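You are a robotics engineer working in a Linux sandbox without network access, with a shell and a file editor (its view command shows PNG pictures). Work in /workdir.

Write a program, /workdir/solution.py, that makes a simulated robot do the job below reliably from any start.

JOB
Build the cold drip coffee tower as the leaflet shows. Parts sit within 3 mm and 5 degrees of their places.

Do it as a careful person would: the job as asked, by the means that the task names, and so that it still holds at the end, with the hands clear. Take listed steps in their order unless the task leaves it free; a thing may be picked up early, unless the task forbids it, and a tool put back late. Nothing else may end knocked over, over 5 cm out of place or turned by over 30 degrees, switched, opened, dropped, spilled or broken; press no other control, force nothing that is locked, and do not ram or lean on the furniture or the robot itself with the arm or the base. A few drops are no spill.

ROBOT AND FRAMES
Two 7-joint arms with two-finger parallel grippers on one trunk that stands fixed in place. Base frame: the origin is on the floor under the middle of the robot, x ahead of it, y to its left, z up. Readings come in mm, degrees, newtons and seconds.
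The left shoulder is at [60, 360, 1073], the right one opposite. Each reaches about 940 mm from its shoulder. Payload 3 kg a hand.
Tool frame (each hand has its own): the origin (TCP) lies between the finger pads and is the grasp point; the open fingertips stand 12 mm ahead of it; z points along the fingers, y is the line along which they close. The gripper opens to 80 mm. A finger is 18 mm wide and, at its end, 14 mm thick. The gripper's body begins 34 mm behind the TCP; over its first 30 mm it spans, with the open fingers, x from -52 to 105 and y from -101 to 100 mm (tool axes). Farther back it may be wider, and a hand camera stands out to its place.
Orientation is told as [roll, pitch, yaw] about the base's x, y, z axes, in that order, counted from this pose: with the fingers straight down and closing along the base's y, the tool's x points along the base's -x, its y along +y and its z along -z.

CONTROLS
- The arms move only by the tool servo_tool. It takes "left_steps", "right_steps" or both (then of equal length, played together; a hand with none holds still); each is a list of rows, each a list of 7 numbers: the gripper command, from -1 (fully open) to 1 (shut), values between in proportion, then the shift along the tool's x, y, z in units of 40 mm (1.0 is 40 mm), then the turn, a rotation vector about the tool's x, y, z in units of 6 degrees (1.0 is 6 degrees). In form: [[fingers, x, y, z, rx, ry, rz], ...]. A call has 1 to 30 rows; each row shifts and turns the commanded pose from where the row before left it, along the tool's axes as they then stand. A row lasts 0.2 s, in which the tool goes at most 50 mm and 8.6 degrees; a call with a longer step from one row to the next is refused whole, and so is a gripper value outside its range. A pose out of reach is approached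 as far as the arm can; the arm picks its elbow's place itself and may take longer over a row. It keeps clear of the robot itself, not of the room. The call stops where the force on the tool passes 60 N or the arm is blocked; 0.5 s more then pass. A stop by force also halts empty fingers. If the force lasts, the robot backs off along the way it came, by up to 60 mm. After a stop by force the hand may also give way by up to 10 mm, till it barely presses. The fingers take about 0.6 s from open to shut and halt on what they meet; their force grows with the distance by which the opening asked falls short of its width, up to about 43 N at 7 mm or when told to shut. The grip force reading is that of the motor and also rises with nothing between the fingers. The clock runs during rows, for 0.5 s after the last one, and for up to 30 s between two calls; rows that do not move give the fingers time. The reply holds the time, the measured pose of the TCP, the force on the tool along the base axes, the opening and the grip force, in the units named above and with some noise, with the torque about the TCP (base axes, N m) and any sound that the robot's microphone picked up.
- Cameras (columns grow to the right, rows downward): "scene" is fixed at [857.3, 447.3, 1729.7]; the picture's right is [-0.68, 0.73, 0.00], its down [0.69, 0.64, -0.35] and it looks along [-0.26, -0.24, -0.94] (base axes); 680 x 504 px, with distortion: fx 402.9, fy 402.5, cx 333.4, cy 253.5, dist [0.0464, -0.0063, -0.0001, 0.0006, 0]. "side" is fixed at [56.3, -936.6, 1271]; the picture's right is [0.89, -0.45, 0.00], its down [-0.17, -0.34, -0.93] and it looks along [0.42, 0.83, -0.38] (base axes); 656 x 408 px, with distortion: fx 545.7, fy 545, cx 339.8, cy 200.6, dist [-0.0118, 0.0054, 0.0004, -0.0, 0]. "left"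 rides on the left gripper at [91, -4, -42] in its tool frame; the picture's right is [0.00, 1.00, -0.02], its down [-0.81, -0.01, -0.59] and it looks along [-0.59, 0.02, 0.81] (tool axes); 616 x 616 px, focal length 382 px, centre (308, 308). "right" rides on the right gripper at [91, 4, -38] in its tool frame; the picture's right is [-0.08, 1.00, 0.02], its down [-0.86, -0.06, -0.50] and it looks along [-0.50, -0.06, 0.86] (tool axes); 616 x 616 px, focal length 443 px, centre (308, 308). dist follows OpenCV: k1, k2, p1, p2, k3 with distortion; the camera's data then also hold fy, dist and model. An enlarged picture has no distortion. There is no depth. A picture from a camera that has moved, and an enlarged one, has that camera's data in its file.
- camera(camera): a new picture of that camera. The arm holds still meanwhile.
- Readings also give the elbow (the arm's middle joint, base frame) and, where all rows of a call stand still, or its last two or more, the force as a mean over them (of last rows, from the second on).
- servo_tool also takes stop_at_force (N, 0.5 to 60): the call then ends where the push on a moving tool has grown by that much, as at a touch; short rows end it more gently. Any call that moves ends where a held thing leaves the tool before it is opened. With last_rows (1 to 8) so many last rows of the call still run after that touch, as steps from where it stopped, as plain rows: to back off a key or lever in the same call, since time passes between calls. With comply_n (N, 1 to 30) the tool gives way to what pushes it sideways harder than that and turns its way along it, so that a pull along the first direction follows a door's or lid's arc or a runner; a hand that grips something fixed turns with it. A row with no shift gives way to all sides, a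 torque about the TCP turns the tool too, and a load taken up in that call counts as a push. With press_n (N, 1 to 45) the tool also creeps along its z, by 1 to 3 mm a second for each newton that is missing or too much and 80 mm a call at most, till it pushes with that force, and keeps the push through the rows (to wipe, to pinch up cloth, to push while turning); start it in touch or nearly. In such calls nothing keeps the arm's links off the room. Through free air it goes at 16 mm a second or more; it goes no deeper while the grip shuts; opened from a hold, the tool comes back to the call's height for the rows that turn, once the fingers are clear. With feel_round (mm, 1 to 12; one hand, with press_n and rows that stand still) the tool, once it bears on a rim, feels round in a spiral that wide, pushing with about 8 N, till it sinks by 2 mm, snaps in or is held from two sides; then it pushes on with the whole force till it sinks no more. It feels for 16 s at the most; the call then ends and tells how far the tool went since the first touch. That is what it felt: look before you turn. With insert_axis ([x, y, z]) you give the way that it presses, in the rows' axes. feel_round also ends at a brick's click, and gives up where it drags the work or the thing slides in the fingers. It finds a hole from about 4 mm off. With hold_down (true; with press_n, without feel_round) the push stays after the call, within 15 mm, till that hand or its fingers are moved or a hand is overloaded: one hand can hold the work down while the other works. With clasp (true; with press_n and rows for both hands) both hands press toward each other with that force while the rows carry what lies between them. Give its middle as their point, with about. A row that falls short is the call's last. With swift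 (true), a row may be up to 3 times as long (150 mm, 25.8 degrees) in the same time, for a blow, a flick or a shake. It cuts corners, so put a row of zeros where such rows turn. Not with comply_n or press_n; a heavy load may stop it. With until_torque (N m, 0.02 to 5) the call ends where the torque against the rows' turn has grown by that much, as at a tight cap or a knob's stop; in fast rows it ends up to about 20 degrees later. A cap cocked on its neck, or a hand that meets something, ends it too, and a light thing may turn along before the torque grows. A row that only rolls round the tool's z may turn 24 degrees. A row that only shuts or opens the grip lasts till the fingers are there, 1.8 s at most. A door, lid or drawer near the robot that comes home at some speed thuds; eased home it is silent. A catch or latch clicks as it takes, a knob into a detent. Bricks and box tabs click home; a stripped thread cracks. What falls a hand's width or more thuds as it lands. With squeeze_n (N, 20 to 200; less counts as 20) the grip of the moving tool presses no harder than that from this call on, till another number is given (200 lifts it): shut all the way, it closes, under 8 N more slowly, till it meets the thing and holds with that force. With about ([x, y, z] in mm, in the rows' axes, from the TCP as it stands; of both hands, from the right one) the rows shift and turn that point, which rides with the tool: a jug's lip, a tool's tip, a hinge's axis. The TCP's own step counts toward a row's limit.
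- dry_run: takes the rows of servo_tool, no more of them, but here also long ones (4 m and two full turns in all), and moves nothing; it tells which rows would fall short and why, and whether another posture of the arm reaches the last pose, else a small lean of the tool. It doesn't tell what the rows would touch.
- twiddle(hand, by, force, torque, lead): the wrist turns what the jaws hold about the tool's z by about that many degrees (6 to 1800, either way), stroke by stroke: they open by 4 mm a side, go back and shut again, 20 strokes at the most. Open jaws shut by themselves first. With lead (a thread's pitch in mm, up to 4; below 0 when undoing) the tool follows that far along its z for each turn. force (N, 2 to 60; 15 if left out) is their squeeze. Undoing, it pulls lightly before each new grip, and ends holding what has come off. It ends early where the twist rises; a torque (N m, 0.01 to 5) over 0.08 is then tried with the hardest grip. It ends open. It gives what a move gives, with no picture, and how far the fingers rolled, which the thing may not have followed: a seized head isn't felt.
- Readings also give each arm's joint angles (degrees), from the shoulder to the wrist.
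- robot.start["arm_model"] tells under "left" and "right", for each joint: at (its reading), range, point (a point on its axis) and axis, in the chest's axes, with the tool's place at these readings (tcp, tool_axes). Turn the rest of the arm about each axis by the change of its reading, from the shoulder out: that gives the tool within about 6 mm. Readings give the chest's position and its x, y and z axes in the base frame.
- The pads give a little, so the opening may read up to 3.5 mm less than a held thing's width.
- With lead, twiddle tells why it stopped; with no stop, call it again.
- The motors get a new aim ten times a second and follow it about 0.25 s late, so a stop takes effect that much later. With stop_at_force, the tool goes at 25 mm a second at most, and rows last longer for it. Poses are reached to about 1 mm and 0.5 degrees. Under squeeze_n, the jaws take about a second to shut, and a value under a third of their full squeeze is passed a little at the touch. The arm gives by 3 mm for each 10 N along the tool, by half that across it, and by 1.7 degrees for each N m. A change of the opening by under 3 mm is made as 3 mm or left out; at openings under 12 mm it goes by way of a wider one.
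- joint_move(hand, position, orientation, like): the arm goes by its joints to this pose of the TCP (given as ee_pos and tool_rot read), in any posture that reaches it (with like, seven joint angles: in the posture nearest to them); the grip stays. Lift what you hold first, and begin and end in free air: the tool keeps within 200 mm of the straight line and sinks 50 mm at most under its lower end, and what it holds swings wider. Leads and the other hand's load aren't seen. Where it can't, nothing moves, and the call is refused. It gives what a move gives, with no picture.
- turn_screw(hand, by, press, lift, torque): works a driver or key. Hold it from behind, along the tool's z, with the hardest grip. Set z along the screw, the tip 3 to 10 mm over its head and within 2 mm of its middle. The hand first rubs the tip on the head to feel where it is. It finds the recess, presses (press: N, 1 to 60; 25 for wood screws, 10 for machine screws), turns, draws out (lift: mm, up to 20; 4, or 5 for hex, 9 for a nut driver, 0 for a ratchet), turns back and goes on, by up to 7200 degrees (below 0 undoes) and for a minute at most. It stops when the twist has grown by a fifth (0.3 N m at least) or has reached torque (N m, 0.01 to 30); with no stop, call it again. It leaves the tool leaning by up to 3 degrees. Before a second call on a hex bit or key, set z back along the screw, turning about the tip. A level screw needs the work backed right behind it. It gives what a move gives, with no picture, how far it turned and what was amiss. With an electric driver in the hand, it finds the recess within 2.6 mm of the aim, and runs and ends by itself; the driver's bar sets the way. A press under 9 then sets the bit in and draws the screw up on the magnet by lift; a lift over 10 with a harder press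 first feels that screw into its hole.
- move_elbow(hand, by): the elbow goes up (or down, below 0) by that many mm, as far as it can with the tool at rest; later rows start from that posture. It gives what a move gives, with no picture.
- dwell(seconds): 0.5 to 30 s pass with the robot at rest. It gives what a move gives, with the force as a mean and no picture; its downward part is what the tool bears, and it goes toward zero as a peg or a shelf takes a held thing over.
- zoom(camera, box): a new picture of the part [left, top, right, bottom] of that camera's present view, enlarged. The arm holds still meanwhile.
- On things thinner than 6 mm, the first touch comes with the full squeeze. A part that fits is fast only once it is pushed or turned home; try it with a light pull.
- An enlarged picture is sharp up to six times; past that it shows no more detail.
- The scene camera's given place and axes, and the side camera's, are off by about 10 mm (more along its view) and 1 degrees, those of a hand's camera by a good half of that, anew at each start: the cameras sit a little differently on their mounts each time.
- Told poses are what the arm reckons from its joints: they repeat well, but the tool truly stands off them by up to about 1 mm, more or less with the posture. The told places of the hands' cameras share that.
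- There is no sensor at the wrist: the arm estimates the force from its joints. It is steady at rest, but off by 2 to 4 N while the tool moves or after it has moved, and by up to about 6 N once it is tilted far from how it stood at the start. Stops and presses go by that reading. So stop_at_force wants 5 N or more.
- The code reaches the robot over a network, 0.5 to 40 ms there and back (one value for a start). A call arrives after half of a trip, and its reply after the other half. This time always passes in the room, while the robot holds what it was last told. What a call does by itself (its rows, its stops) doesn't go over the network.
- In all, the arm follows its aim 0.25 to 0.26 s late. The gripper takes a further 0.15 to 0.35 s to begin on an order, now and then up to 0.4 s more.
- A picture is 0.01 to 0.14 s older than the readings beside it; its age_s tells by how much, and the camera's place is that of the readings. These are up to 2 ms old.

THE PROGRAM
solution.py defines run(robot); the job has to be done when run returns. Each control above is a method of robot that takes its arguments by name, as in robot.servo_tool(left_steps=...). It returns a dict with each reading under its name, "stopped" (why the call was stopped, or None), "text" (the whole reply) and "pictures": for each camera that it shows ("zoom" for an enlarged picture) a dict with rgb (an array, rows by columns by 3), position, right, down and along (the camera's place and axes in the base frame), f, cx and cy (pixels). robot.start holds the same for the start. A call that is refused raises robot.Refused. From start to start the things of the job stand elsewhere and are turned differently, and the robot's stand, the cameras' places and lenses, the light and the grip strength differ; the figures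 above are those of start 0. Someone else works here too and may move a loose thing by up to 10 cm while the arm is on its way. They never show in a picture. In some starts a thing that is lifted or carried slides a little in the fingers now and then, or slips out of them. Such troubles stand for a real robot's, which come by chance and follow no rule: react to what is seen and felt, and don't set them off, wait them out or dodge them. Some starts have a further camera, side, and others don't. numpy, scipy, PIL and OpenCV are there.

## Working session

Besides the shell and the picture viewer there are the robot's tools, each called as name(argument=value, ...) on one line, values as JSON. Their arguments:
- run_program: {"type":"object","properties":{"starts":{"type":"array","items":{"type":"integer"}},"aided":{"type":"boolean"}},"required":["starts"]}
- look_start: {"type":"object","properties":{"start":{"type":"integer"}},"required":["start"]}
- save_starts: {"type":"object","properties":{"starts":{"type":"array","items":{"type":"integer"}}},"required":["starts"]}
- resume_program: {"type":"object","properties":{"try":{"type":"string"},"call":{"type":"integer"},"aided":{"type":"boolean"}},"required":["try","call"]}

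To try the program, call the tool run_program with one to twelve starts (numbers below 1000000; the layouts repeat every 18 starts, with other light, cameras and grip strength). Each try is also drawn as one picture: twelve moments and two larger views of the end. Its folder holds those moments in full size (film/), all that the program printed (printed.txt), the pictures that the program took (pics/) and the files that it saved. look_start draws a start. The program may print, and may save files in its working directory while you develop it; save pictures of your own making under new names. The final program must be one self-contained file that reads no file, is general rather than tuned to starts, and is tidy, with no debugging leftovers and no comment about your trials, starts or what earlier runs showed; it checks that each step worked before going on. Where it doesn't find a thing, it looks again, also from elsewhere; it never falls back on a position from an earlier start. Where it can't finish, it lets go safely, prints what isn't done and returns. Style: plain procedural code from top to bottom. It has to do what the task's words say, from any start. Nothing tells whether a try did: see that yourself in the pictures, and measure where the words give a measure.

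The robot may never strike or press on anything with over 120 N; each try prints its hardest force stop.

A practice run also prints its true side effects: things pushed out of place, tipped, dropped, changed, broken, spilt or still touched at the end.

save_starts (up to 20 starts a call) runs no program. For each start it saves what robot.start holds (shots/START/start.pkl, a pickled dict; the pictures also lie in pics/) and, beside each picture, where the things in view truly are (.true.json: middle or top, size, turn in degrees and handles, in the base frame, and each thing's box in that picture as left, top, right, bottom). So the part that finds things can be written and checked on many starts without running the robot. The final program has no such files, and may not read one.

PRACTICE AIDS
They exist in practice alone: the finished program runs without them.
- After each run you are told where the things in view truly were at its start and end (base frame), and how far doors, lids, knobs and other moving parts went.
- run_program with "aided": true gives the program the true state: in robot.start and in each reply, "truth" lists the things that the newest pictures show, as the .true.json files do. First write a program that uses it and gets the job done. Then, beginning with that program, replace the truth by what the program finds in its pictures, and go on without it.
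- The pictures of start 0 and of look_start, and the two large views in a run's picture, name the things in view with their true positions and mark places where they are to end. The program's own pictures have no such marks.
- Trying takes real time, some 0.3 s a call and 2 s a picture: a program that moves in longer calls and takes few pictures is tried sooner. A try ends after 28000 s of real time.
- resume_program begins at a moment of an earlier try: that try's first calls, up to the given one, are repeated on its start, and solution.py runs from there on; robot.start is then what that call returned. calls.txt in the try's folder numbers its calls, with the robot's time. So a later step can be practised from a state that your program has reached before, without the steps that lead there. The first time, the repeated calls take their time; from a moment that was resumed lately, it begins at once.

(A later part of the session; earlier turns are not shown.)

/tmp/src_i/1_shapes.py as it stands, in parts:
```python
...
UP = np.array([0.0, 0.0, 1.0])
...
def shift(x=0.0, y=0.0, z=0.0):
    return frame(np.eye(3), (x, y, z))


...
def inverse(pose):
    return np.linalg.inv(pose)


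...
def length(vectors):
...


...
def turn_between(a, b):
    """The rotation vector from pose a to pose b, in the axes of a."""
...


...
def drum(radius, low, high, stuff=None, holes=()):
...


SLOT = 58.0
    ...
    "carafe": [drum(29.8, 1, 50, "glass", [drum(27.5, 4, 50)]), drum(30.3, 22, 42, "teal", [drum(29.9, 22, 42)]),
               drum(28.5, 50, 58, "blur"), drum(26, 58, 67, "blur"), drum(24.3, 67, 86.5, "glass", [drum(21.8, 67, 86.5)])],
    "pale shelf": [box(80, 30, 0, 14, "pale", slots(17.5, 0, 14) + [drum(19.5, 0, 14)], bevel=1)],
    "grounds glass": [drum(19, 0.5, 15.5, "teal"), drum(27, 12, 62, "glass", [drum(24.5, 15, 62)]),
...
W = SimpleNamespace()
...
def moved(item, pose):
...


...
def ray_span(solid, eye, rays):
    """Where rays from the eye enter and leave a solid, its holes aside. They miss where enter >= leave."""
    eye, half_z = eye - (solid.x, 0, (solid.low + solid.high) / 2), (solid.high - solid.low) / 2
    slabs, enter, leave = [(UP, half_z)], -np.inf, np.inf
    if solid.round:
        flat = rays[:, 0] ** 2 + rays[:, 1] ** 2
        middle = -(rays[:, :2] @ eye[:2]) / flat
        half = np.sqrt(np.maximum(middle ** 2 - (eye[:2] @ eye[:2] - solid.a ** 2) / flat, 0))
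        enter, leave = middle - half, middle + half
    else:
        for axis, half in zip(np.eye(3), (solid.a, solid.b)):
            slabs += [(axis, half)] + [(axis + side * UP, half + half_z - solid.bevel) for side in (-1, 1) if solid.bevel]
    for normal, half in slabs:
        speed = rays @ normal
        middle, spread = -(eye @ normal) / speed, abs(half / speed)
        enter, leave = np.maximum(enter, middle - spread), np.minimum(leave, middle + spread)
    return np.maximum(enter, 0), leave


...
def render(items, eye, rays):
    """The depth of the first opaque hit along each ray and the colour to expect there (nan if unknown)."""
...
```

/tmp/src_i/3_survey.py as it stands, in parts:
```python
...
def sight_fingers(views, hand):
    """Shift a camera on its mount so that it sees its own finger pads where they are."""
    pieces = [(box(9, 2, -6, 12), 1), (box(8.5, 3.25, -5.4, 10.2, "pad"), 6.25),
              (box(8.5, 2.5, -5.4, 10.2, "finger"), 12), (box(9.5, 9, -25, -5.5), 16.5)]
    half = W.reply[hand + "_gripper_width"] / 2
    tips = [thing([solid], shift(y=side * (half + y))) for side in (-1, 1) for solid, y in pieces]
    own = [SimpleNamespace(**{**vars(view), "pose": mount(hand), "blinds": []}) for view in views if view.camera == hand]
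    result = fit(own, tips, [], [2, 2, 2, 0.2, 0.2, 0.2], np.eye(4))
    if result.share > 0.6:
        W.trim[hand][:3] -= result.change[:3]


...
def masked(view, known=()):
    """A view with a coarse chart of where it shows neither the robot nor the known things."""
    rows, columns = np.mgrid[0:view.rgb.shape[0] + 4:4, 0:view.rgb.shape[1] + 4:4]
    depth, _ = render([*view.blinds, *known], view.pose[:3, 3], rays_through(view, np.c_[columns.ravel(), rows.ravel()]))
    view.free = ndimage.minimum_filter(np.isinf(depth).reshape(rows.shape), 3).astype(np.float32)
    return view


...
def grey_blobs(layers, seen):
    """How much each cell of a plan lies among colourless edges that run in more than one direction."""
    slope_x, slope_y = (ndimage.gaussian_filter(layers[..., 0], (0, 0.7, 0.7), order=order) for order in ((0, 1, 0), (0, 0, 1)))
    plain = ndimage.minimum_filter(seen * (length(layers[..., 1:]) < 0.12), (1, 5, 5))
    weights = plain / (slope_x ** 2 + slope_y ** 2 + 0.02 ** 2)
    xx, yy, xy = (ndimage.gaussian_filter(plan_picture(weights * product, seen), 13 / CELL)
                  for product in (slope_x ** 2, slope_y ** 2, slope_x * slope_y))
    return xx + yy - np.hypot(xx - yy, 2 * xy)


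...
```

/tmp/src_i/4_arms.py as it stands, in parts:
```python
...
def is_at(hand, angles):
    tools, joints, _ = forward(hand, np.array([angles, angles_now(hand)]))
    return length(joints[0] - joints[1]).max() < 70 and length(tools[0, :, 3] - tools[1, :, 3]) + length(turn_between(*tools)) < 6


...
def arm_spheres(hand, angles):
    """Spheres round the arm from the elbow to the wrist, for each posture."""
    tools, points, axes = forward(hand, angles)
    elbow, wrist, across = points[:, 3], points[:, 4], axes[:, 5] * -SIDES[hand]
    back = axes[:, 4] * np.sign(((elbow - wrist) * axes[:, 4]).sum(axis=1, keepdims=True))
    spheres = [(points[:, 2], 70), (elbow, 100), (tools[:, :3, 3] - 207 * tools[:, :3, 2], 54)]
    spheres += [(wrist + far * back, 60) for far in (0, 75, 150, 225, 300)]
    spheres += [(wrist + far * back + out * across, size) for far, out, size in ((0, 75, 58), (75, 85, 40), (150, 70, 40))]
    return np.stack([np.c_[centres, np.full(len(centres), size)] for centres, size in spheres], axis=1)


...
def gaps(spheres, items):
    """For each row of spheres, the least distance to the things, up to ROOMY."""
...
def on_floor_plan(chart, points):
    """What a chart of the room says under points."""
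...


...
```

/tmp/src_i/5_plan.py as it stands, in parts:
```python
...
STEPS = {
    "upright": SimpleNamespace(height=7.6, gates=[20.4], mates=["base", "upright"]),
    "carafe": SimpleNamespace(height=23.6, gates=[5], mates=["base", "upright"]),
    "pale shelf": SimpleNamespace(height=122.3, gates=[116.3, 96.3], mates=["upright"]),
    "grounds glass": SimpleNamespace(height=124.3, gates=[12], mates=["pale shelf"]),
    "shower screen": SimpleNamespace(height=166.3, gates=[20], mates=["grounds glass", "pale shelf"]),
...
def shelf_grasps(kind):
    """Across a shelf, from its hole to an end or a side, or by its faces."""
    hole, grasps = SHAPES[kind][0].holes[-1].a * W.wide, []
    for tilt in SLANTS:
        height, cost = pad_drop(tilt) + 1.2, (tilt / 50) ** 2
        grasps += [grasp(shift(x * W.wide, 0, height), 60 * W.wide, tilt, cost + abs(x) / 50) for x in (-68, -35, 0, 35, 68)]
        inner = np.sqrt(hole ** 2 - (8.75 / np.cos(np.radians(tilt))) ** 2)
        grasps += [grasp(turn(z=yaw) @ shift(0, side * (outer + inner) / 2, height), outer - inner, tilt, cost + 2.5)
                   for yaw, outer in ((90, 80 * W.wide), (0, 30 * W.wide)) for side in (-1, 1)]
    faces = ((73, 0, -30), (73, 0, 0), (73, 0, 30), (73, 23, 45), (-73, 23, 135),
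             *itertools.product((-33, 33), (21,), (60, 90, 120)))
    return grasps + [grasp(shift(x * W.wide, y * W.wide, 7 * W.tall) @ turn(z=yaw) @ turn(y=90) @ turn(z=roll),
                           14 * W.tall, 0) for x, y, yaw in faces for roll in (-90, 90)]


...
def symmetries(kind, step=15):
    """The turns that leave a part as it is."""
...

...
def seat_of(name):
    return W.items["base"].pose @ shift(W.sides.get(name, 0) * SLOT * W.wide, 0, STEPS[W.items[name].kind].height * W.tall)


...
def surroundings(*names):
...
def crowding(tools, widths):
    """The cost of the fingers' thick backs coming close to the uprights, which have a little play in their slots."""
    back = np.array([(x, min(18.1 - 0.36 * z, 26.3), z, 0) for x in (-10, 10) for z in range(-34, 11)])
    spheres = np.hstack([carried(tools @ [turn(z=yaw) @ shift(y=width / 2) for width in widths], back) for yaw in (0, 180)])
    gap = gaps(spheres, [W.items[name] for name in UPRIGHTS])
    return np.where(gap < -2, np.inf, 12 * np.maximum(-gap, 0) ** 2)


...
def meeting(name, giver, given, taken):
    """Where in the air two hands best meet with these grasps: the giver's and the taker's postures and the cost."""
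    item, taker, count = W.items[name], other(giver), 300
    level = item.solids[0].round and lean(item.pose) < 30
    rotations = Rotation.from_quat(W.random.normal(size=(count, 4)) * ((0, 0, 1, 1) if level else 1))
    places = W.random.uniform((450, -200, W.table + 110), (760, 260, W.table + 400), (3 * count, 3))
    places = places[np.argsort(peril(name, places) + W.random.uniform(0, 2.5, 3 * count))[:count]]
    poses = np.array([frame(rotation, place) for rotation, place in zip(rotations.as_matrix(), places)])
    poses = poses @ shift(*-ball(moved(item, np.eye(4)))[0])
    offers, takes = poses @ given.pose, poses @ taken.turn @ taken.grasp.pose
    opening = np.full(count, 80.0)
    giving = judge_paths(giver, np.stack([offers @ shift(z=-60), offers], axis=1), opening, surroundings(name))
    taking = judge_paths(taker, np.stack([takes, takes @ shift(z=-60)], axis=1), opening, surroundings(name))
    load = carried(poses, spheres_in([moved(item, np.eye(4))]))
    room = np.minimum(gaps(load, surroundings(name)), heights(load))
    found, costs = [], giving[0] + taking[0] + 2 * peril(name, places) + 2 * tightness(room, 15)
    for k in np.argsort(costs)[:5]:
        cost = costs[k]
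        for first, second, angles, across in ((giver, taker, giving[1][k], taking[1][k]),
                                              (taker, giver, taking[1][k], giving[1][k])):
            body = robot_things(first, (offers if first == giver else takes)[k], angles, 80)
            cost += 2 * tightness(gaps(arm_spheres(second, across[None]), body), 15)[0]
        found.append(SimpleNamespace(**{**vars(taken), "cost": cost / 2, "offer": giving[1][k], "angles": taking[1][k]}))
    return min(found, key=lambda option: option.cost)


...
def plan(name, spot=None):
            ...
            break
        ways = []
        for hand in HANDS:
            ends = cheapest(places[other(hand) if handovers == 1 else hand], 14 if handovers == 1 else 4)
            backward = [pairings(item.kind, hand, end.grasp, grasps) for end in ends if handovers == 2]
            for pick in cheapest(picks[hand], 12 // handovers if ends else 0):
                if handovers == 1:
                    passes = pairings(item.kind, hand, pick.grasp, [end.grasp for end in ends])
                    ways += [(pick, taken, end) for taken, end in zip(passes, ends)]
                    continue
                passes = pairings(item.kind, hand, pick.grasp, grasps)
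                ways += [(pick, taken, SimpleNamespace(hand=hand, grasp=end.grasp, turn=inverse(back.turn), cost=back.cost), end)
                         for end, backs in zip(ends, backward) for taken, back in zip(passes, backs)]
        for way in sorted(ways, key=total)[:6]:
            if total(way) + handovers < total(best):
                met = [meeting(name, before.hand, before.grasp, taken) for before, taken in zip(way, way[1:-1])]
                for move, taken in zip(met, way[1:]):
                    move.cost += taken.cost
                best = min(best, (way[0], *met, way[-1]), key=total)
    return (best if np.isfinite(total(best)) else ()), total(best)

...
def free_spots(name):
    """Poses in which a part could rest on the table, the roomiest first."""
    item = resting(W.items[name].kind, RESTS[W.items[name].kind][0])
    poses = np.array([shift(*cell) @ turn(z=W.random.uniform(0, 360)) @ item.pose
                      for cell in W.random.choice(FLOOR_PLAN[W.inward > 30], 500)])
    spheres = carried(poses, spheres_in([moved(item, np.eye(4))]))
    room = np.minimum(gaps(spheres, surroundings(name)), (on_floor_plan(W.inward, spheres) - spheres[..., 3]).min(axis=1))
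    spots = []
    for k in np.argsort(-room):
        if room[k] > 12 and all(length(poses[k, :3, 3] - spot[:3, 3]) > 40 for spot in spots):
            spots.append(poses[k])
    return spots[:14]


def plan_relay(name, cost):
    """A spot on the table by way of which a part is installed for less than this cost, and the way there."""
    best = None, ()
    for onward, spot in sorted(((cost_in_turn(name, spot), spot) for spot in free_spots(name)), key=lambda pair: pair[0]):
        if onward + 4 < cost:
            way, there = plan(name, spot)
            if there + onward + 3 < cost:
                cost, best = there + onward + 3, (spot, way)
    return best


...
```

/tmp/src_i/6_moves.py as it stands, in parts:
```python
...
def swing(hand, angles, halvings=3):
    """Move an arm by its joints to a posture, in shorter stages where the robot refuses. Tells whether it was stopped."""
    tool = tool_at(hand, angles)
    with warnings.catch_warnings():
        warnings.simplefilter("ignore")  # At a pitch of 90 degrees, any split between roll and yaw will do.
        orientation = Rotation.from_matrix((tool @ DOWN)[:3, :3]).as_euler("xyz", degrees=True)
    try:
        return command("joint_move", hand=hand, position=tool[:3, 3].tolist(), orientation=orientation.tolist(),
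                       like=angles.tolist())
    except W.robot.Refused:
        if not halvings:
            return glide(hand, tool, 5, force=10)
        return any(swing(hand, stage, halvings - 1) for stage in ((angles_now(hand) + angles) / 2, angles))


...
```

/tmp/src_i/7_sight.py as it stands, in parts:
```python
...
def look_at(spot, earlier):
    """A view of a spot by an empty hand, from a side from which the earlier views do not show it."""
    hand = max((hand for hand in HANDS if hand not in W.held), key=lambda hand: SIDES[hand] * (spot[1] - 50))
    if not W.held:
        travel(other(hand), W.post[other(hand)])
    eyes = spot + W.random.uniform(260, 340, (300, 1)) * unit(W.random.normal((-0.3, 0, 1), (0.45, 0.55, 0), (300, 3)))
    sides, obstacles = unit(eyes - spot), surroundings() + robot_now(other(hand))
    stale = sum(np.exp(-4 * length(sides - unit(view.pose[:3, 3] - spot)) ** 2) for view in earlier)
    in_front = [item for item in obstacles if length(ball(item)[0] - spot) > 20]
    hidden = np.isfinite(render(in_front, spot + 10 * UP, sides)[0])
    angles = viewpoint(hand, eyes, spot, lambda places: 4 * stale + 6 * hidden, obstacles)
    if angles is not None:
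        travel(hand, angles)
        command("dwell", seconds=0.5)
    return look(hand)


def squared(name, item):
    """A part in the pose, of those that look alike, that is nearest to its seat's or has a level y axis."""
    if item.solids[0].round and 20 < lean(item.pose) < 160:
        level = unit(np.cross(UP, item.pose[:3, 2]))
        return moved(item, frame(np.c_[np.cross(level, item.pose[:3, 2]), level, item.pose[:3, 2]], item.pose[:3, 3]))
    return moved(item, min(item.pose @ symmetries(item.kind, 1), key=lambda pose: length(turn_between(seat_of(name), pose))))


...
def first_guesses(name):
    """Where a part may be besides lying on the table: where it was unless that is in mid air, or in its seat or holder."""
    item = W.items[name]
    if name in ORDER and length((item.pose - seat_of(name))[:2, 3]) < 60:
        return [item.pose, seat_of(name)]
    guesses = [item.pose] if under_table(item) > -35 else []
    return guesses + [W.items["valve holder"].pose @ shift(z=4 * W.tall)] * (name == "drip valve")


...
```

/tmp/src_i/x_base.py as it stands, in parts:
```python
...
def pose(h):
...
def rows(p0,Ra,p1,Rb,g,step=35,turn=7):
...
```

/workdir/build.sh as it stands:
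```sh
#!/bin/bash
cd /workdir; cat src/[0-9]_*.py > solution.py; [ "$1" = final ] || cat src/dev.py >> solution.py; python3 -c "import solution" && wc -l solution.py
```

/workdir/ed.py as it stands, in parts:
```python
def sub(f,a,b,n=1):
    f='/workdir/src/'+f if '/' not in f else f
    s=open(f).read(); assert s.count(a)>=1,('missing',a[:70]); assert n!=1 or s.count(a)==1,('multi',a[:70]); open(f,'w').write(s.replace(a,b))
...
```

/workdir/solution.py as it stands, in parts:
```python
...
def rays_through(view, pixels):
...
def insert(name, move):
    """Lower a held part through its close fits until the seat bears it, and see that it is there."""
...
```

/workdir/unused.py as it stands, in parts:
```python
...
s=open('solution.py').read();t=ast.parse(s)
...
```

```bash
cd /workdir && cat ed.py && cat > /tmp/e.py <<'E'
import sys; sys.path.insert(0,'/workdir')
def sub(f,a,b):
    p='/workdir/src/'+f; s=open(p).read(); assert s.count(a)==1,(f,a,s.count(a)); open(p,'w').write(s.replace(a,b))
sub('1_shapes.py','''drum(26, 58, 67, "blur"), drum(24.3, 67, 86.5, "glass", [drum(21.8, 67, 86.5)])],''','''drum(26, 58, 67, "blur"),
               drum(24.3, 67, 86.5, "glass", [drum(21.8, 67, 86.5)])],''')
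sub('1_shapes.py','''            slabs += [(axis, half)] + [(axis + side * UP, half + half_z - solid.bevel) for side in (-1, 1) if solid.bevel]''','''            slabs.append((axis, half))
            slabs += [(axis + side * UP, half + half_z - solid.bevel) for side in (-1, 1) if solid.bevel]''')
sub('3_survey.py','''"blinds": []}) for view in views if view.camera == hand]''','''"blinds": []})
           for view in views if view.camera == hand]''')
sub('3_survey.py','''    depth, _ = render([*view.blinds, *known], view.pose[:3, 3], rays_through(view, np.c_[columns.ravel(), rows.ravel()]))''','''    rays = rays_through(view, np.c_[columns.ravel(), rows.ravel()])
    depth, _ = render([*view.blinds, *known], view.pose[:3, 3], rays)''')
sub('3_survey.py','''(0, 0.7, 0.7), order=order) for order in ((0, 1, 0), (0, 0, 1)))''','''(0, 0.7, 0.7), order=order)
                        for order in ((0, 1, 0), (0, 0, 1)))''')
sub('4_arms.py','''    return length(joints[0] - joints[1]).max() < 70 and length(tools[0, :, 3] - tools[1, :, 3]) + length(turn_between(*tools)) < 6''','''    apart = length(tools[0, :, 3] - tools[1, :, 3]) + length(turn_between(*tools))
    return length(joints[0] - joints[1]).max() < 70 and apart < 6''')
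sub('4_arms.py','''out * across, size) for far, out, size in (''','''out * across, size)
                for far, out, size in (''')
sub('5_plan.py','''cost + abs(x) / 50) for x in (-68''','''cost + abs(x) / 50)
                   for x in (-68''')
sub('5_plan.py','''    return W.items["base"].pose @ shift(W.sides.get(name, 0) * SLOT * W.wide, 0, STEPS[W.items[name].kind].height * W.tall)''','''    height = STEPS[W.items[name].kind].height * W.tall
    return W.items["base"].pose @ shift(W.sides.get(name, 0) * SLOT * W.wide, 0, height)''')
sub('5_plan.py','''for width in widths], back) for yaw in (0, 180)])''','''for width in widths], back)
                         for yaw in (0, 180)])''')
sub('5_plan.py','''        found.append(SimpleNamespace(**{**vars(taken), "cost": cost / 2, "offer": giving[1][k], "angles": taking[1][k]}))''','''        postures = {"offer": giving[1][k], "angles": taking[1][k]}
        found.append(SimpleNamespace(**{**vars(taken), **postures, "cost": cost / 2}))''')
sub('5_plan.py','''                ways += [(pick, taken, SimpleNamespace(hand=hand, grasp=end.grasp, turn=inverse(back.turn), cost=back.cost), end)
                         for end, backs in zip(ends, backward) for taken, back in zip(passes, backs)]''','''                ways += [(pick, taken,
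                          SimpleNamespace(hand=hand, grasp=end.grasp, turn=inverse(back.turn), cost=back.cost), end)
                         for end, backs in zip(ends, backward) for taken, back in zip(passes, backs)]''')
sub('5_plan.py','''    room = np.minimum(gaps(spheres, surroundings(name)), (on_floor_plan(W.inward, spheres) - spheres[..., 3]).min(axis=1))''','''    to_edge = (on_floor_plan(W.inward, spheres) - spheres[..., 3]).min(axis=1)
    room = np.minimum(gaps(spheres, surroundings(name)), to_edge)''')
sub('5_plan.py','''    best = None, ()
    for onward, spot in sorted(((cost_in_turn(name, spot), spot) for spot in free_spots(name)), key=lambda pair: pair[0]):''','''    best, spots = (None, ()), [(cost_in_turn(name, spot), spot) for spot in free_spots(name)]
    for onward, spot in sorted(spots, key=lambda pair: pair[0]):''')
sub('6_moves.py','''"""Move an arm by its joints to a posture, in shorter stages where the robot refuses. Tells whether it was stopped."""''','''"""Move an arm by its joints to a posture, in shorter stages where the robot refuses. Tells if it was stopped."""''')
sub('7_sight.py','''    return moved(item, min(item.pose @ symmetries(item.kind, 1), key=lambda pose: length(turn_between(seat_of(name), pose))))''','''    alike = item.pose @ symmetries(item.kind, 1)
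    return moved(item, min(alike, key=lambda pose: length(turn_between(seat_of(name), pose))))''')
sub('7_sight.py','''"""Where a part may be besides lying on the table: where it was unless that is in mid air, or in its seat or holder."""''','''"""Where a part may be besides lying on the table: in its seat or holder, or where it was unless in mid air."""''')
sub('7_sight.py','lambda places: 4 * stale','lambda _: 4 * stale')
E
python3 /tmp/e.py && ./build.sh final && awk 'length > 120 {print FILENAME": "FNR": "length}' solution.py; python3 unused.py; grep -n "#" solution.py | grep -v "# -----" | head -80; grep -n -i "start\b\|trial\|run \|earlier" solution.py | grep '"""\|#'
```

```text
def sub(f,a,b,n=1):
    f='/workdir/src/'+f if '/' not in f else f
    s=open(f).read(); assert s.count(a)>=1,('missing',a[:70]); assert n!=1 or s.count(a)==1,('multi',a[:70]); open(f,'w').write(s.replace(a,b))
def fun(f,name,new):
    "replace a whole top-level function"
    import re
    f='/workdir/src/'+f; s=open(f).read(); m=re.search(r'^def '+name+r'\(.*?(?=^\S|\Z)',s.replace('\ndef '+name+'(','\ndef '+name+'('),re.S|re.M)
    i=s.index('def '+name+'(');m=re.compile(r'^\S',re.M).search(s,s.index('\n',i));j=m.start() if m else len(s)
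    open(f,'w').write(s[:i]+(new.strip('\n')+'\n\n\n' if new.strip() else '')+s[j:])
2067 solution.py
unused ['run']
dups []
21:# Poses
71:# The kit. Each shape stands as in the tower, with its origin in the middle of its underside.
72:# Widths and heights are proportions: their two scales are measured in the survey.
110:# Colours, as multiples of the colour of the table top.
116:# All that is known of the robot and the room. It is filled anew by each run.
245:# Pictures, and fitting shapes to their edges
248:# Brightness counts for less than the two colour differences, because shadows change it.
457:# Making sense of the survey: cameras, table, leaflet and parts
465:# The height at which a standing part shows best from above, and the turn after which it looks the same.
470:# The angles from upright at which a part can rest on the table, the usual one first.
734:# The arms: reach, room and routes
1041:            # Legs that pass close to the worst of this one are likely to be bad as well.
1049:# Choosing hands and grasps
1052:# In the leaflet's order: the height of each part's seat over the table, the heights over that seat
1053:# at which it enters a close fit, and the parts that it fits into.
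1069:# How far the tool is lifted and drawn back just before a grasp, and after letting go.
1126:        # By the neck, clear of the shoulder. Only the fingers' thin ends may fit between the uprights.
1390:# Moving and looking
1445:        warnings.simplefilter("ignore")  # At a pitch of 90 degrees, any split between roll and yaw will do.
1519:# Keeping track of where things are
1522:# The left hand's survey poses, which the right hand mirrors: x, y, height, roll, pitch and yaw.
1526:# How far a part may have moved in the fingers, and the share of its edges from which a thing counts as seen.
1764:# The job
1767:# Offsets at which a close fit is tried, and how many setbacks are borne.
1771:# The cost above which a part is better moved to another spot first.
1774:# The parts that have play in their seats.
631:    """How much each cell of a plan lies among colourless edges that run in more than one direction."""
1398:    """Run a control, keep its readings and move held parts along. Tells whether it was stopped."""
1702:    """A view of a spot by an empty hand, from a side from which the earlier views do not show it."""
```

run_program(starts=[171,172,173,174,175,176,177,178,179,180,181,182])

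```text
start 171: the program ran to its end; ended at 852 s after 598 calls; force stops 0; side effects: none; picture: runs/039_start171/film.png
truly, at the start (base frame, mm): tower base middle [669.0, 73.0, 753.0], turned 95.0 degrees; tower upright middle [657.0, 251.0, 745.0], turned 6.0 degrees; tower upright middle [701.0, 343.0, 745.0], turned -14.0 degrees; pale shelf middle [557.0, 57.0, 746.0], turned 87.0 degrees; dark shelf middle [807.0, 70.0, 746.0], turned 102.0 degrees; glass carafe middle [766.0, -242.0, 781.0], turned 96.0 degrees; grounds glass middle [559.0, -235.0, 769.0], turned -76.0 degrees; shower screen middle [553.0, -125.0, 753.0], turned 155.0 degrees; water tank middle [678.0, -228.0, 782.0], turned -157.0 degrees; drip valve middle [815.0, -115.0, 805.0], turned -33.0 degrees; tank lid middle [746.0, -87.0, 749.0], turned -164.0 degrees; knock rod middle [612.0, -441.0, 704.0], turned -35.0 degrees; valve holder middle [815.0, -115.0, 753.0], turned -84.0 degrees; door lever middle [392.0, 556.0, 952.0], turned to -0.0 degrees (shut 0.0, open 40.0); knock box middle [788.0, -453.0, 734.0], turned -124.0 degrees
truly, at the end (base frame, mm): tower base middle [669.0, 74.0, 753.0], turned 96.0 degrees; tower upright middle [674.0, 25.0, 857.0], turned -84.0 degrees; tower upright middle [664.0, 124.0, 857.0], turned -84.0 degrees; pale shelf middle [669.0, 74.0, 863.0], turned 96.0 degrees; dark shelf middle [669.0, 74.0, 955.0], turned 96.0 degrees; glass carafe middle [670.0, 74.0, 803.0], turned 165.0 degrees; grounds glass middle [670.0, 74.0, 888.0], turned -99.0 degrees; shower screen middle [671.0, 74.0, 912.0], turned 176.0 degrees; water tank middle [670.0, 75.0, 992.0], turned -122.0 degrees; drip valve middle [670.0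, 75.0, 1003.0], turned 10.0 degrees; tank lid middle [670.0, 75.0, 1036.0], turned 127.0 degrees; door lever middle [392.0, 556.0, 952.0], turned to -0.0 degrees (shut 0.0, open 40.0)
truly, parts that move: door lever turns from 0 (shut) to 40 (open) degrees: -0 at the start, -0 to -0 on the way, -0 at the end; door turns from 0 (shut) to 100 (open) degrees: 0 at the start, 0 to 0 on the way, 0 at the end
The tower is built.

start 172: the program ran to its end; ended at 959 s after 686 calls; force stops 0; side effects: none; picture: runs/039_start172/film.png
truly, at the start (base frame, mm): tower base middle [809.0, 100.0, 721.0], turned -10.0 degrees; tower upright middle [745.0, 271.0, 712.0], turned -12.0 degrees; tower upright middle [765.0, 344.0, 712.0], turned -25.0 degrees; pale shelf middle [649.0, 191.0, 714.0], turned 173.0 degrees; dark shelf middle [664.0, 69.0, 714.0], turned -101.0 degrees; glass carafe middle [696.0, -211.0, 750.0], turned 32.0 degrees; grounds glass middle [833.0, -192.0, 738.0], turned 167.0 degrees; shower screen middle [591.0, -225.0, 721.0], turned -52.0 degrees; water tank middle [725.0, -61.0, 750.0], turned -19.0 degrees; drip valve middle [796.0, -112.0, 774.0], turned -73.0 degrees; tank lid middle [617.0, -93.0, 716.0], turned 104.0 degrees; door lever middle [465.0, 591.0, 945.0], turned to -0.0 degrees (shut 0.0, open 40.0); knock rod middle [641.0, -420.0, 699.0], turned -136.0 degrees; valve holder middle [796.0, -112.0, 721.0], turned -62.0 degrees
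truly, at the end (base frame, mm): tower base middle [805.0, 100.0, 721.0], turned -9.0 degrees; tower upright middle [754.0, 108.0, 828.0], turned -9.0 degrees; tower upright middle [856.0, 91.0, 828.0], turned 171.0 degrees; pale shelf middle [805.0, 100.0, 834.0], turned -9.0 degrees; dark shelf middle [806.0, 99.0, 928.0], turned 170.0 degrees; glass carafe middle [806.0, 99.0, 772.0], turned -173.0 degrees; grounds glass middle [805.0, 100.0, 859.0], turned -83.0 degrees; shower screen middle [805.0, 98.0, 884.0], turned 13.0 degrees; water tank middle [806.0, 99.0, 967.0], turned 2.0 degrees; drip valve middle [806.0, 99.0, 979.0], turned -82.0 degrees; tank lid middle [807.0, 98.0, 1013.0], turned 169.0 degrees; door lever middle [465.0, 591.0, 945.0], turned to -0.0 degrees (shut 0.0, open 40.0); door middle [201.0, 618.0, 925.0], turned to 0.0 degrees (shut 0.0, open 100.0); knock rod middle [641.0, -420.0, 699.0], turned -136.0 degrees
truly, parts that move: door lever turns from 0 (shut) to 40 (open) degrees: -0 at the start, -0 to -0 on the way, -0 at the end; door turns from 0 (shut) to 100 (open) degrees: 0 at the start, 0 to 0 on the way, 0 at the end
Setback: the pale shelf sticks above its seat
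The tower is built.

start 173: the program ran to its end; ended at 2110 s after 1174 calls; force stops 0; side effects: none; picture: runs/039_start173/film.png
truly, at the start (base frame, mm): tower base middle [780.0, 151.0, 787.0], turned -141.0 degrees; tower upright middle [662.0, 363.0, 780.0], turned 19.0 degrees; tower upright middle [734.0, 494.0, 780.0], turned -7.0 degrees; pale shelf middle [614.0, 153.0, 781.0], turned -136.0 degrees; dark shelf middle [813.0, 361.0, 781.0], turned -95.0 degrees; glass carafe middle [854.0, 34.0, 814.0], turned -74.0 degrees; grounds glass middle [572.0, 13.0, 803.0], turned 70.0 degrees; shower screen middle [705.0, 26.0, 787.0], turned -16.0 degrees; water tank middle [614.0, -103.0, 814.0], turned 115.0 degrees; drip valve middle [726.0, -106.0, 836.0], turned 137.0 degrees; tank lid middle [778.0, 2.0, 783.0], turned -164.0 degrees; washing-up liquid middle [840.0, -116.0, 883.0], turned 123.0 degrees; door lever middle [341.0, 661.0, 987.0], turned to -0.0 degrees (shut 0.0, open 40.0); valve holder middle [726.0, -106.0, 787.0], turned -70.0 degrees; knock rod middle [681.0, -322.0, 729.0], turned -119.0 degrees
truly, at the end (base frame, mm): tower base middle [778.0, 151.0, 787.0], turned -142.0 degrees; tower upright middle [737.0, 119.0, 886.0], turned 38.0 degrees; tower upright middle [819.0, 184.0, 886.0], turned 38.0 degrees; pale shelf middle [778.0, 150.0, 892.0], turned -142.0 degrees; dark shelf middle [779.0, 151.0, 980.0], turned -142.0 degrees; glass carafe middle [778.0, 152.0, 835.0], turned -96.0 degrees; grounds glass middle [778.0, 150.0, 916.0], turned 76.0 degrees; shower screen middle [777.0, 150.0, 939.0], turned -23.0 degrees; water tank middle [780.0, 151.0, 1016.0], turned 138.0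 degrees; drip valve middle [780.0, 151.0, 1027.0], turned 155.0 degrees; tank lid middle [781.0, 151.0, 1058.0], turned -140.0 degrees; door lever middle [341.0, 661.0, 987.0], turned to -0.0 degrees (shut 0.0, open 40.0)
truly, parts that move: door lever turns from 0 (shut) to 40 (open) degrees: -0 at the start, -0 to -0 on the way, -0 at the end; door turns from 0 (shut) to 100 (open) degrees: 0 at the start, 0 to 0 on the way, 0 at the end
Setback: the second upright has slid in the fingers
Setback: the grounds glass is nowhere to be seen
Setback: the grounds glass is nowhere to be seen
Setback: the grounds glass is nowhere to be seen
Setback: the grounds glass is nowhere to be seen
Setback: the grounds glass is nowhere to be seen
The tower is built.

start 174: the program ran to its end; ended at 842 s after 605 calls; force stops 0; side effects: none; picture: runs/039_start174/film.png
truly, at the start (base frame, mm): tower base middle [768.0, 80.0, 731.0], turned 91.0 degrees; tower upright middle [712.0, 237.0, 724.0], turned -6.0 degrees; tower upright middle [784.0, 376.0, 724.0], turned -2.0 degrees; pale shelf middle [893.0, 246.0, 725.0], turned -98.0 degrees; dark shelf middle [664.0, 17.0, 725.0], turned -85.0 degrees; glass carafe middle [852.0, -55.0, 757.0], turned -92.0 degrees; grounds glass middle [577.0, -259.0, 746.0], turned 49.0 degrees; shower screen middle [903.0, -210.0, 731.0], turned -145.0 degrees; water tank middle [688.0, -107.0, 758.0], turned 107.0 degrees; drip valve middle [771.0, -152.0, 779.0], turned -116.0 degrees; tank lid middle [765.0, -234.0, 727.0], turned 171.0 degrees; door lever middle [481.0, 555.0, 967.0], turned to -0.0 degrees (shut 0.0, open 40.0); valve holder middle [771.0, -152.0, 731.0], turned -85.0 degrees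; knock rod middle [638.0, -505.0, 716.0], turned -46.0 degrees
truly, at the end (base frame, mm): tower base middle [768.0, 81.0, 731.0], turned 91.0 degrees; tower upright middle [767.0, 132.0, 826.0], turned -88.0 degrees; tower upright middle [769.0, 30.0, 826.0], turned 92.0 degrees; pale shelf middle [768.0, 81.0, 832.0], turned -88.0 degrees; dark shelf middle [768.0, 81.0, 916.0], turned -88.0 degrees; glass carafe middle [767.0, 80.0, 777.0], turned -75.0 degrees; grounds glass middle [768.0, 80.0, 855.0], turned 34.0 degrees; shower screen middle [767.0, 81.0, 877.0], turned -127.0 degrees; water tank middle [769.0, 80.0, 950.0], turned 140.0 degrees; drip valve middle [769.0, 80.0, 961.0], turned -119.0 degrees; tank lid middle [769.0, 80.0, 991.0], turned -127.0 degrees; door lever middle [481.0, 555.0, 967.0], turned to -0.0 degrees (shut 0.0, open 40.0); door middle [209.0, 572.0, 947.0], turned to 0.0 degrees (shut 0.0, open 100.0); knock rod middle [638.0, -505.0, 716.0], turned -46.0 degrees
truly, parts that move: door lever turns from 0 (shut) to 40 (open) degrees: -0 at the start, -0 to -0 on the way, -0 at the end; door turns from 0 (shut) to 100 (open) degrees: 0 at the start, 0 to 0 on the way, 0 at the end
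The tower is built.

start 175: the program ran to its end; ended at 833 s after 602 calls; force stops 0; side effects: none; picture: runs/039_start175/film.png
truly, at the start (base frame, mm): tower base middle [789.0, 57.0, 854.0], turned -87.0 degrees; tower upright middle [678.0, 286.0, 845.0], turned 0.0 degrees; tower upright middle [721.0, 415.0, 845.0], turned -18.0 degrees; pale shelf middle [600.0, 122.0, 846.0], turned 76.0 degrees; dark shelf middle [870.0, 256.0, 846.0], turned -100.0 degrees; glass carafe middle [583.0, -24.0, 885.0], turned -95.0 degrees; grounds glass middle [812.0, -80.0, 872.0], turned -16.0 degrees; shower screen middle [655.0, -237.0, 854.0], turned -119.0 degrees; water tank middle [601.0, -141.0, 886.0], turned -46.0 degrees; drip valve middle [681.0, -97.0, 912.0], turned -65.0 degrees; tank lid middle [767.0, -245.0, 849.0], turned 28.0 degrees; valve holder middle [681.0, -97.0, 854.0], turned -110.0 degrees; knock rod middle [581.0, -436.0, 814.0], turned -91.0 degrees; knock box middle [711.0, -511.0, 846.0], turned -91.0 degrees
truly, at the end (base frame, mm): tower base middle [788.0, 60.0, 854.0], turned -87.0 degrees; tower upright middle [791.0, -3.0, 972.0], turned -87.0 degrees; tower upright middle [784.0, 123.0, 972.0], turned -87.0 degrees; pale shelf middle [787.0, 59.0, 979.0], turned -87.0 degrees; dark shelf middle [788.0, 60.0, 1083.0], turned -87.0 degrees; glass carafe middle [787.0, 60.0, 910.0], turned -62.0 degrees; grounds glass middle [787.0, 59.0, 1007.0], turned 127.0 degrees; shower screen middle [787.0, 59.0, 1034.0], turned -145.0 degrees; water tank middle [788.0, 60.0, 1126.0], turned -54.0 degrees; drip valve middle [788.0, 60.0, 1139.0], turned -86.0 degrees; tank lid middle [788.0, 59.0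, 1177.0], turned 91.0 degrees; door lever middle [391.0, 703.0, 1101.0], turned to -0.0 degrees (shut 0.0, open 40.0)
truly, parts that move: door lever turns from 0 (shut) to 40 (open) degrees: -0 at the start, -0 to -0 on the way, -0 at the end
Setback: the first upright is not where it was
The tower is built.

start 176: the program ran to its end; ended at 702 s after 500 calls; force stops 0; side effects: none; picture: runs/039_start176/film.png
truly, at the start (base frame, mm): tower base middle [709.0, 116.0, 730.0], turned -69.0 degrees; tower upright middle [679.0, 295.0, 723.0], turned 7.0 degrees; tower upright middle [827.0, 262.0, 723.0], turned 102.0 degrees; pale shelf middle [608.0, 73.0, 724.0], turned 104.0 degrees; dark shelf middle [696.0, 417.0, 724.0], turned 149.0 degrees; glass carafe middle [756.0, -27.0, 756.0], turned -72.0 degrees; grounds glass middle [616.0, -193.0, 745.0], turned -138.0 degrees; shower screen middle [846.0, -154.0, 730.0], turned -100.0 degrees; water tank middle [600.0, -54.0, 757.0], turned -75.0 degrees; drip valve middle [833.0, -9.0, 778.0], turned -74.0 degrees; tank lid middle [786.0, -111.0, 726.0], turned -49.0 degrees; door lever middle [359.0, 627.0, 981.0], turned to -0.0 degrees (shut 0.0, open 40.0); washing-up liquid middle [608.0, -418.0, 820.0], turned -74.0 degrees; knock rod middle [716.0, -381.0, 725.0], turned -69.0 degrees
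truly, at the end (base frame, mm): tower base middle [709.0, 116.0, 730.0], turned -69.0 degrees; tower upright middle [728.0, 65.0, 827.0], turned -69.0 degrees; tower upright middle [689.0, 167.0, 827.0], turned -69.0 degrees; pale shelf middle [708.0, 116.0, 832.0], turned 111.0 degrees; dark shelf middle [709.0, 116.0, 918.0], turned 111.0 degrees; glass carafe middle [708.0, 116.0, 777.0], turned -81.0 degrees; grounds glass middle [708.0, 117.0, 855.0], turned -86.0 degrees; shower screen middle [708.0, 117.0, 878.0], turned -34.0 degrees; water tank middle [709.0, 117.0, 952.0], turned -39.0 degrees; drip valve middle [710.0, 117.0, 963.0], turned -62.0 degrees; tank lid middle [709.0, 116.0, 994.0], turned 48.0 degrees; door lever middle [359.0, 627.0, 981.0], turned to -0.0 degrees (shut 0.0, open 40.0); washing-up liquid middle [608.0, -418.0, 820.0], turned -74.0 degrees; door middle [83.0, 611.0, 960.0], turned to 0.0 degrees (shut 0.0, open 100.0)
truly, parts that move: door lever turns from 0 (shut) to 40 (open) degrees: -0 at the start, -0 to -0 on the way, -0 at the end; door turns from 0 (shut) to 100 (open) degrees: 0 at the start, 0 to 0 on the way, 0 at the end
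The tower is built.

start 177: the program ran to its end; ended at 875 s after 598 calls; force stops 0; side effects: none; picture: runs/039_start177/film.png
truly, at the start (base frame, mm): tower base middle [710.0, 300.0, 805.0], turned -86.0 degrees; tower upright middle [626.0, 428.0, 797.0], turned 12.0 degrees; tower upright middle [606.0, 590.0, 797.0], turned -1.0 degrees; pale shelf middle [816.0, 451.0, 798.0], turned 87.0 degrees; dark shelf middle [583.0, 222.0, 798.0], turned -50.0 degrees; glass carafe middle [553.0, -120.0, 836.0], turned 16.0 degrees; grounds glass middle [627.0, -4.0, 823.0], turned -38.0 degrees; shower screen middle [560.0, 76.0, 805.0], turned -134.0 degrees; water tank middle [690.0, 142.0, 836.0], turned -59.0 degrees; drip valve middle [814.0, 75.0, 861.0], turned -38.0 degrees; tank lid middle [736.0, -44.0, 801.0], turned -99.0 degrees; door lever middle [303.0, 756.0, 1059.0], turned to -0.0 degrees (shut 0.0, open 40.0); valve holder middle [814.0, 75.0, 805.0], turned -94.0 degrees; spray bottle middle [923.0, -65.0, 931.0], turned -41.0 degrees; knock box middle [794.0, -273.0, 812.0], turned -96.0 degrees
truly, at the end (base frame, mm): tower base middle [710.0, 300.0, 805.0], turned -86.0 degrees; tower upright middle [705.0, 357.0, 918.0], turned -86.0 degrees; tower upright middle [714.0, 242.0, 918.0], turned -86.0 degrees; pale shelf middle [709.0, 300.0, 924.0], turned 94.0 degrees; dark shelf middle [710.0, 299.0, 1024.0], turned -85.0 degrees; glass carafe middle [710.0, 299.0, 859.0], turned -10.0 degrees; grounds glass middle [709.0, 300.0, 951.0], turned -4.0 degrees; shower screen middle [710.0, 300.0, 977.0], turned -70.0 degrees; water tank middle [710.0, 299.0, 1065.0], turned -39.0 degrees; drip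 valve middle [710.0, 299.0, 1077.0], turned -29.0 degrees; tank lid middle [710.0, 299.0, 1113.0], turned -64.0 degrees; door lever middle [303.0, 756.0, 1059.0], turned to -0.0 degrees (shut 0.0, open 40.0)
truly, parts that move: door lever turns from 0 (shut) to 40 (open) degrees: -0 at the start, -0 to -0 on the way, -0 at the end
Setback: the first upright is not where it was
Setback: the carafe does not come over its seat
The tower is built.

start 178: the program ran to its end; ended at 799 s after 561 calls; force stops 0; side effects: none; picture: runs/039_start178/film.png
truly, at the start (base frame, mm): tower base middle [770.0, 204.0, 856.0], turned 11.0 degrees; tower upright middle [679.0, 384.0, 846.0], turned 1.0 degrees; tower upright middle [671.0, 485.0, 846.0], turned 14.0 degrees; pale shelf middle [868.0, 427.0, 848.0], turned -98.0 degrees; dark shelf middle [595.0, 110.0, 848.0], turned 90.0 degrees; glass carafe middle [603.0, 254.0, 889.0], turned -33.0 degrees; grounds glass middle [579.0, -15.0, 875.0], turned 159.0 degrees; shower screen middle [889.0, -150.0, 856.0], turned -157.0 degrees; water tank middle [697.0, -50.0, 890.0], turned 34.0 degrees; drip valve middle [834.0, -46.0, 917.0], turned 60.0 degrees; tank lid middle [686.0, -142.0, 851.0], turned -31.0 degrees; valve holder middle [834.0, -46.0, 856.0], turned -118.0 degrees
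truly, at the end (base frame, mm): tower base middle [769.0, 204.0, 856.0], turned 11.0 degrees; tower upright middle [713.0, 193.0, 979.0], turned 11.0 degrees; tower upright middle [826.0, 215.0, 979.0], turned 11.0 degrees; pale shelf middle [769.0, 204.0, 986.0], turned 11.0 degrees; dark shelf middle [770.0, 204.0, 1095.0], turned 11.0 degrees; glass carafe middle [768.0, 204.0, 915.0], turned -6.0 degrees; grounds glass middle [769.0, 204.0, 1016.0], turned -160.0 degrees; shower screen middle [768.0, 204.0, 1044.0], turned -86.0 degrees; water tank middle [770.0, 203.0, 1140.0], turned 75.0 degrees; drip valve middle [770.0, 203.0, 1153.0], turned 69.0 degrees; tank lid middle [770.0, 203.0, 1192.0], turned 25.0 degrees; door lever middle [373.0, 737.0, 1080.0], turned to -0.0 degrees (shut 0.0, open 40.0)
truly, parts that move: door lever turns from 0 (shut) to 40 (open) degrees: -0 at the start, -0 to -0 on the way, -0 at the end; door turns from 0 (shut) to 100 (open) degrees: 0 at the start, 0 to 0 on the way, 0 at the end
The tower is built.

start 179: the program ran to its end; ended at 1624 s after 897 calls; force stops 0; side effects: dt carafe broken; dt carafe was dropped, not set down; picture: runs/039_start179/film.png
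truly, at the start (base frame, mm): tower base middle [768.0, 26.0, 841.0], turned 174.0 degrees; tower upright middle [675.0, 247.0, 831.0], turned 8.0 degrees; tower upright middle [753.0, 390.0, 831.0], turned 11.0 degrees; pale shelf middle [579.0, 51.0, 833.0], turned -93.0 degrees; dark shelf middle [867.0, 226.0, 833.0], turned -96.0 degrees; glass carafe middle [628.0, -107.0, 874.0], turned -63.0 degrees; grounds glass middle [668.0, -236.0, 860.0], turned 167.0 degrees; shower screen middle [740.0, -302.0, 841.0], turned -173.0 degrees; water tank middle [811.0, -254.0, 875.0], turned -160.0 degrees; drip valve middle [813.0, -146.0, 903.0], turned -176.0 degrees; tank lid middle [575.0, -190.0, 836.0], turned 30.0 degrees; door lever middle [362.0, 582.0, 1094.0], turned to -0.0 degrees (shut 0.0, open 40.0); valve holder middle [813.0, -146.0, 841.0], turned -84.0 degrees
truly, at the end (base frame, mm): tower base middle [767.0, 26.0, 841.0], turned 174.0 degrees; tower upright middle [826.0, 20.0, 966.0], turned -6.0 degrees; tower upright middle [709.0, 31.0, 966.0], turned -6.0 degrees; pale shelf middle [579.0, 51.0, 833.0], turned -93.0 degrees; dark shelf middle [867.0, 226.0, 833.0], turned -96.0 degrees; glass carafe middle [-4675.0, -9415.0, -59980.0], turned -45.0 degrees; grounds glass middle [668.0, -236.0, 860.0], turned 167.0 degrees; shower screen middle [740.0, -302.0, 841.0], turned -173.0 degrees; water tank middle [627.0, 34.0, 866.0], turned -149.0 degrees; drip valve middle [813.0, -146.0, 903.0], turned -176.0 degrees; tank lid middle [575.0, -190.0, 836.0], turned 30.0 degrees; door lever middle [362.0, 582.0, 1094.0], turned to -0.0 degrees (shut 0.0, open 40.0)
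truly, parts that move: door lever turns from 0 (shut) to 40 (open) degrees: -0 at the start, -0 to -0 on the way, -0 at the end
Setback: the carafe is not where it was
Setback: the carafe is not where it was
Setback: the other hand missed the carafe
Setback: the other hand missed the carafe
Setback: the other hand missed the carafe
Setback: the other hand missed the carafe
Setback: the other hand missed the carafe
Setback: the other hand missed the carafe
Setback: the carafe slipped out of the fingers
Setback: the carafe is nowhere to be seen
Setback: the carafe is nowhere to be seen
Setback: the carafe is nowhere to be seen
Not done: carafe, pale shelf, grounds glass, shower screen, dark shelf, water tank, drip valve, tank lid

start 180: the program ran to its end; ended at 806 s after 581 calls; force stops 0; side effects: none; picture: runs/039_start180/film.png
truly, at the start (base frame, mm): tower base middle [718.0, 95.0, 704.0], turned -94.0 degrees; tower upright middle [663.0, 351.0, 696.0], turned -3.0 degrees; tower upright middle [621.0, 432.0, 696.0], turned -7.0 degrees; pale shelf middle [896.0, 431.0, 697.0], turned -3.0 degrees; dark shelf middle [564.0, 81.0, 697.0], turned -92.0 degrees; glass carafe middle [639.0, 223.0, 731.0], turned 110.0 degrees; grounds glass middle [550.0, -39.0, 720.0], turned -7.0 degrees; shower screen middle [815.0, -113.0, 704.0], turned -76.0 degrees; water tank middle [576.0, -165.0, 732.0], turned -131.0 degrees; drip valve middle [787.0, -39.0, 755.0], turned 66.0 degrees; tank lid middle [653.0, -63.0, 700.0], turned -168.0 degrees; knock box middle [745.0, -355.0, 755.0], turned -112.0 degrees; knock rod middle [608.0, -353.0, 724.0], turned -83.0 degrees; door lever middle [327.0, 640.0, 982.0], turned to -0.0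 degrees (shut 0.0, open 40.0); valve holder middle [787.0, -39.0, 704.0], turned -72.0 degrees
truly, at the end (base frame, mm): tower base middle [718.0, 96.0, 704.0], turned -94.0 degrees; tower upright middle [715.0, 42.0, 805.0], turned -94.0 degrees; tower upright middle [722.0, 149.0, 805.0], turned -94.0 degrees; pale shelf middle [718.0, 96.0, 811.0], turned -94.0 degrees; dark shelf middle [719.0, 96.0, 901.0], turned -94.0 degrees; glass carafe middle [718.0, 95.0, 753.0], turned 76.0 degrees; grounds glass middle [718.0, 96.0, 836.0], turned 34.0 degrees; shower screen middle [718.0, 96.0, 859.0], turned 26.0 degrees; water tank middle [719.0, 96.0, 937.0], turned -89.0 degrees; drip valve middle [719.0, 96.0, 949.0], turned 77.0 degrees; tank lid middle [719.0, 96.0, 981.0], turned -157.0 degrees; door lever middle [327.0, 640.0, 982.0], turned to -0.0 degrees (shut 0.0, open 40.0); knock rod middle [608.0, -353.0, 724.0], turned -83.0 degrees
truly, parts that move: door lever turns from 0 (shut) to 40 (open) degrees: -0 at the start, -0 to -0 on the way, -0 at the end
Setback: the first upright is not where it was
The tower is built.

start 181: the program ran to its end; ended at 778 s after 544 calls; force stops 0; side effects: none; picture: runs/039_start181/film.png
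truly, at the start (base frame, mm): tower base middle [753.0, 114.0, 652.0], turned -160.0 degrees; tower upright middle [662.0, 320.0, 645.0], turned 1.0 degrees; tower upright middle [654.0, 421.0, 645.0], turned 10.0 degrees; pale shelf middle [595.0, 192.0, 646.0], turned -79.0 degrees; dark shelf middle [825.0, 291.0, 646.0], turned -83.0 degrees; glass carafe middle [705.0, -4.0, 679.0], turned 44.0 degrees; grounds glass middle [567.0, 20.0, 668.0], turned 119.0 degrees; shower screen middle [870.0, -132.0, 652.0], turned -40.0 degrees; water tank middle [622.0, -146.0, 679.0], turned -73.0 degrees; drip valve middle [816.0, -74.0, 701.0], turned 96.0 degrees; tank lid middle [717.0, -162.0, 648.0], turned -158.0 degrees; knock rod middle [635.0, -340.0, 695.0], turned -112.0 degrees; door lever middle [388.0, 615.0, 941.0], turned to -0.0 degrees (shut 0.0, open 40.0); valve holder middle [816.0, -74.0, 652.0], turned -90.0 degrees; knock box middle [822.0, -375.0, 726.0], turned -83.0 degrees; spray bottle middle [950.0, 403.0, 764.0], turned 40.0 degrees
truly, at the end (base frame, mm): tower base middle [751.0, 113.0, 652.0], turned -160.0 degrees; tower upright middle [702.0, 95.0, 751.0], turned 21.0 degrees; tower upright middle [800.0, 131.0, 751.0], turned 20.0 degrees; pale shelf middle [752.0, 113.0, 757.0], turned 21.0 degrees; dark shelf middle [751.0, 113.0, 844.0], turned 21.0 degrees; glass carafe middle [751.0, 114.0, 700.0], turned -56.0 degrees; grounds glass middle [753.0, 113.0, 780.0], turned -175.0 degrees; shower screen middle [752.0, 113.0, 803.0], turned -34.0 degrees; water tank middle [752.0, 113.0, 879.0], turned -54.0 degrees; drip valve middle [752.0, 113.0, 890.0], turned 131.0 degrees; tank lid middle [752.0, 113.0, 922.0], turned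 -92.0 degrees; door lever middle [388.0, 615.0, 941.0], turned to -0.0 degrees (shut 0.0, open 40.0); knock rod middle [635.0, -340.0, 695.0], turned -112.0 degrees; door middle [122.0, 609.0, 921.0], turned to 0.0 degrees (shut 0.0, open 100.0)
truly, parts that move: door lever turns from 0 (shut) to 40 (open) degrees: -0 at the start, -0 to -0 on the way, -0 at the end; door turns from 0 (shut) to 100 (open) degrees: 0 at the start, 0 to 0 on the way, 0 at the end
The tower is built.

start 182: the program ran to its end; ended at 755 s after 542 calls; force stops 0; side effects: none; picture: runs/039_start182/film.png
truly, at the start (base frame, mm): tower base middle [730.0, 76.0, 777.0], turned 113.0 degrees; tower upright middle [659.0, 332.0, 770.0], turned 1.0 degrees; tower upright middle [684.0, 437.0, 770.0], turned -27.0 degrees; pale shelf middle [573.0, 119.0, 770.0], turned -65.0 degrees; dark shelf middle [850.0, 241.0, 770.0], turned -71.0 degrees; glass carafe middle [669.0, -111.0, 806.0], turned -56.0 degrees; grounds glass middle [621.0, -220.0, 794.0], turned -92.0 degrees; shower screen middle [579.0, -97.0, 777.0], turned -108.0 degrees; water tank middle [889.0, -262.0, 807.0], turned -174.0 degrees; drip valve middle [848.0, -39.0, 830.0], turned 133.0 degrees; tank lid middle [733.0, -203.0, 773.0], turned -78.0 degrees; valve holder middle [848.0, -39.0, 777.0], turned -60.0 degrees; door lever middle [374.0, 618.0, 1058.0], turned to -0.0 degrees (shut 0.0, open 40.0); knock rod middle [666.0, -491.0, 779.0], turned -126.0 degrees; knock box middle [834.0, -460.0, 811.0], turned -61.0 degrees
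truly, at the end (base frame, mm): tower base middle [730.0, 77.0, 777.0], turned 113.0 degrees; tower upright middle [755.0, 17.0, 884.0], turned -67.0 degrees; tower upright middle [705.0, 136.0, 884.0], turned -67.0 degrees; pale shelf middle [730.0, 76.0, 890.0], turned -67.0 degrees; dark shelf middle [730.0, 76.0, 984.0], turned -67.0 degrees; glass carafe middle [730.0, 78.0, 828.0], turned -19.0 degrees; grounds glass middle [730.0, 77.0, 916.0], turned -84.0 degrees; shower screen middle [730.0, 76.0, 940.0], turned -67.0 degrees; water tank middle [730.0, 77.0, 1023.0], turned -136.0 degrees; drip valve middle [730.0, 77.0, 1035.0], turned 124.0 degrees; tank lid middle [730.0, 77.0, 1069.0], turned -10.0 degrees; door lever middle [374.0, 618.0, 1058.0], turned to -0.0 degrees (shut 0.0, open 40.0); door middle [75.0, 599.0, 1035.0], turned to 0.0 degrees (shut 0.0, open 100.0)
truly, parts that move: door lever turns from 0 (shut) to 40 (open) degrees: -0 at the start, -0 to -0 on the way, -0 at the end; door turns from 0 (shut) to 100 (open) degrees: 0 at the start, 0 to 0 on the way, 0 at the end
The tower is built.
```

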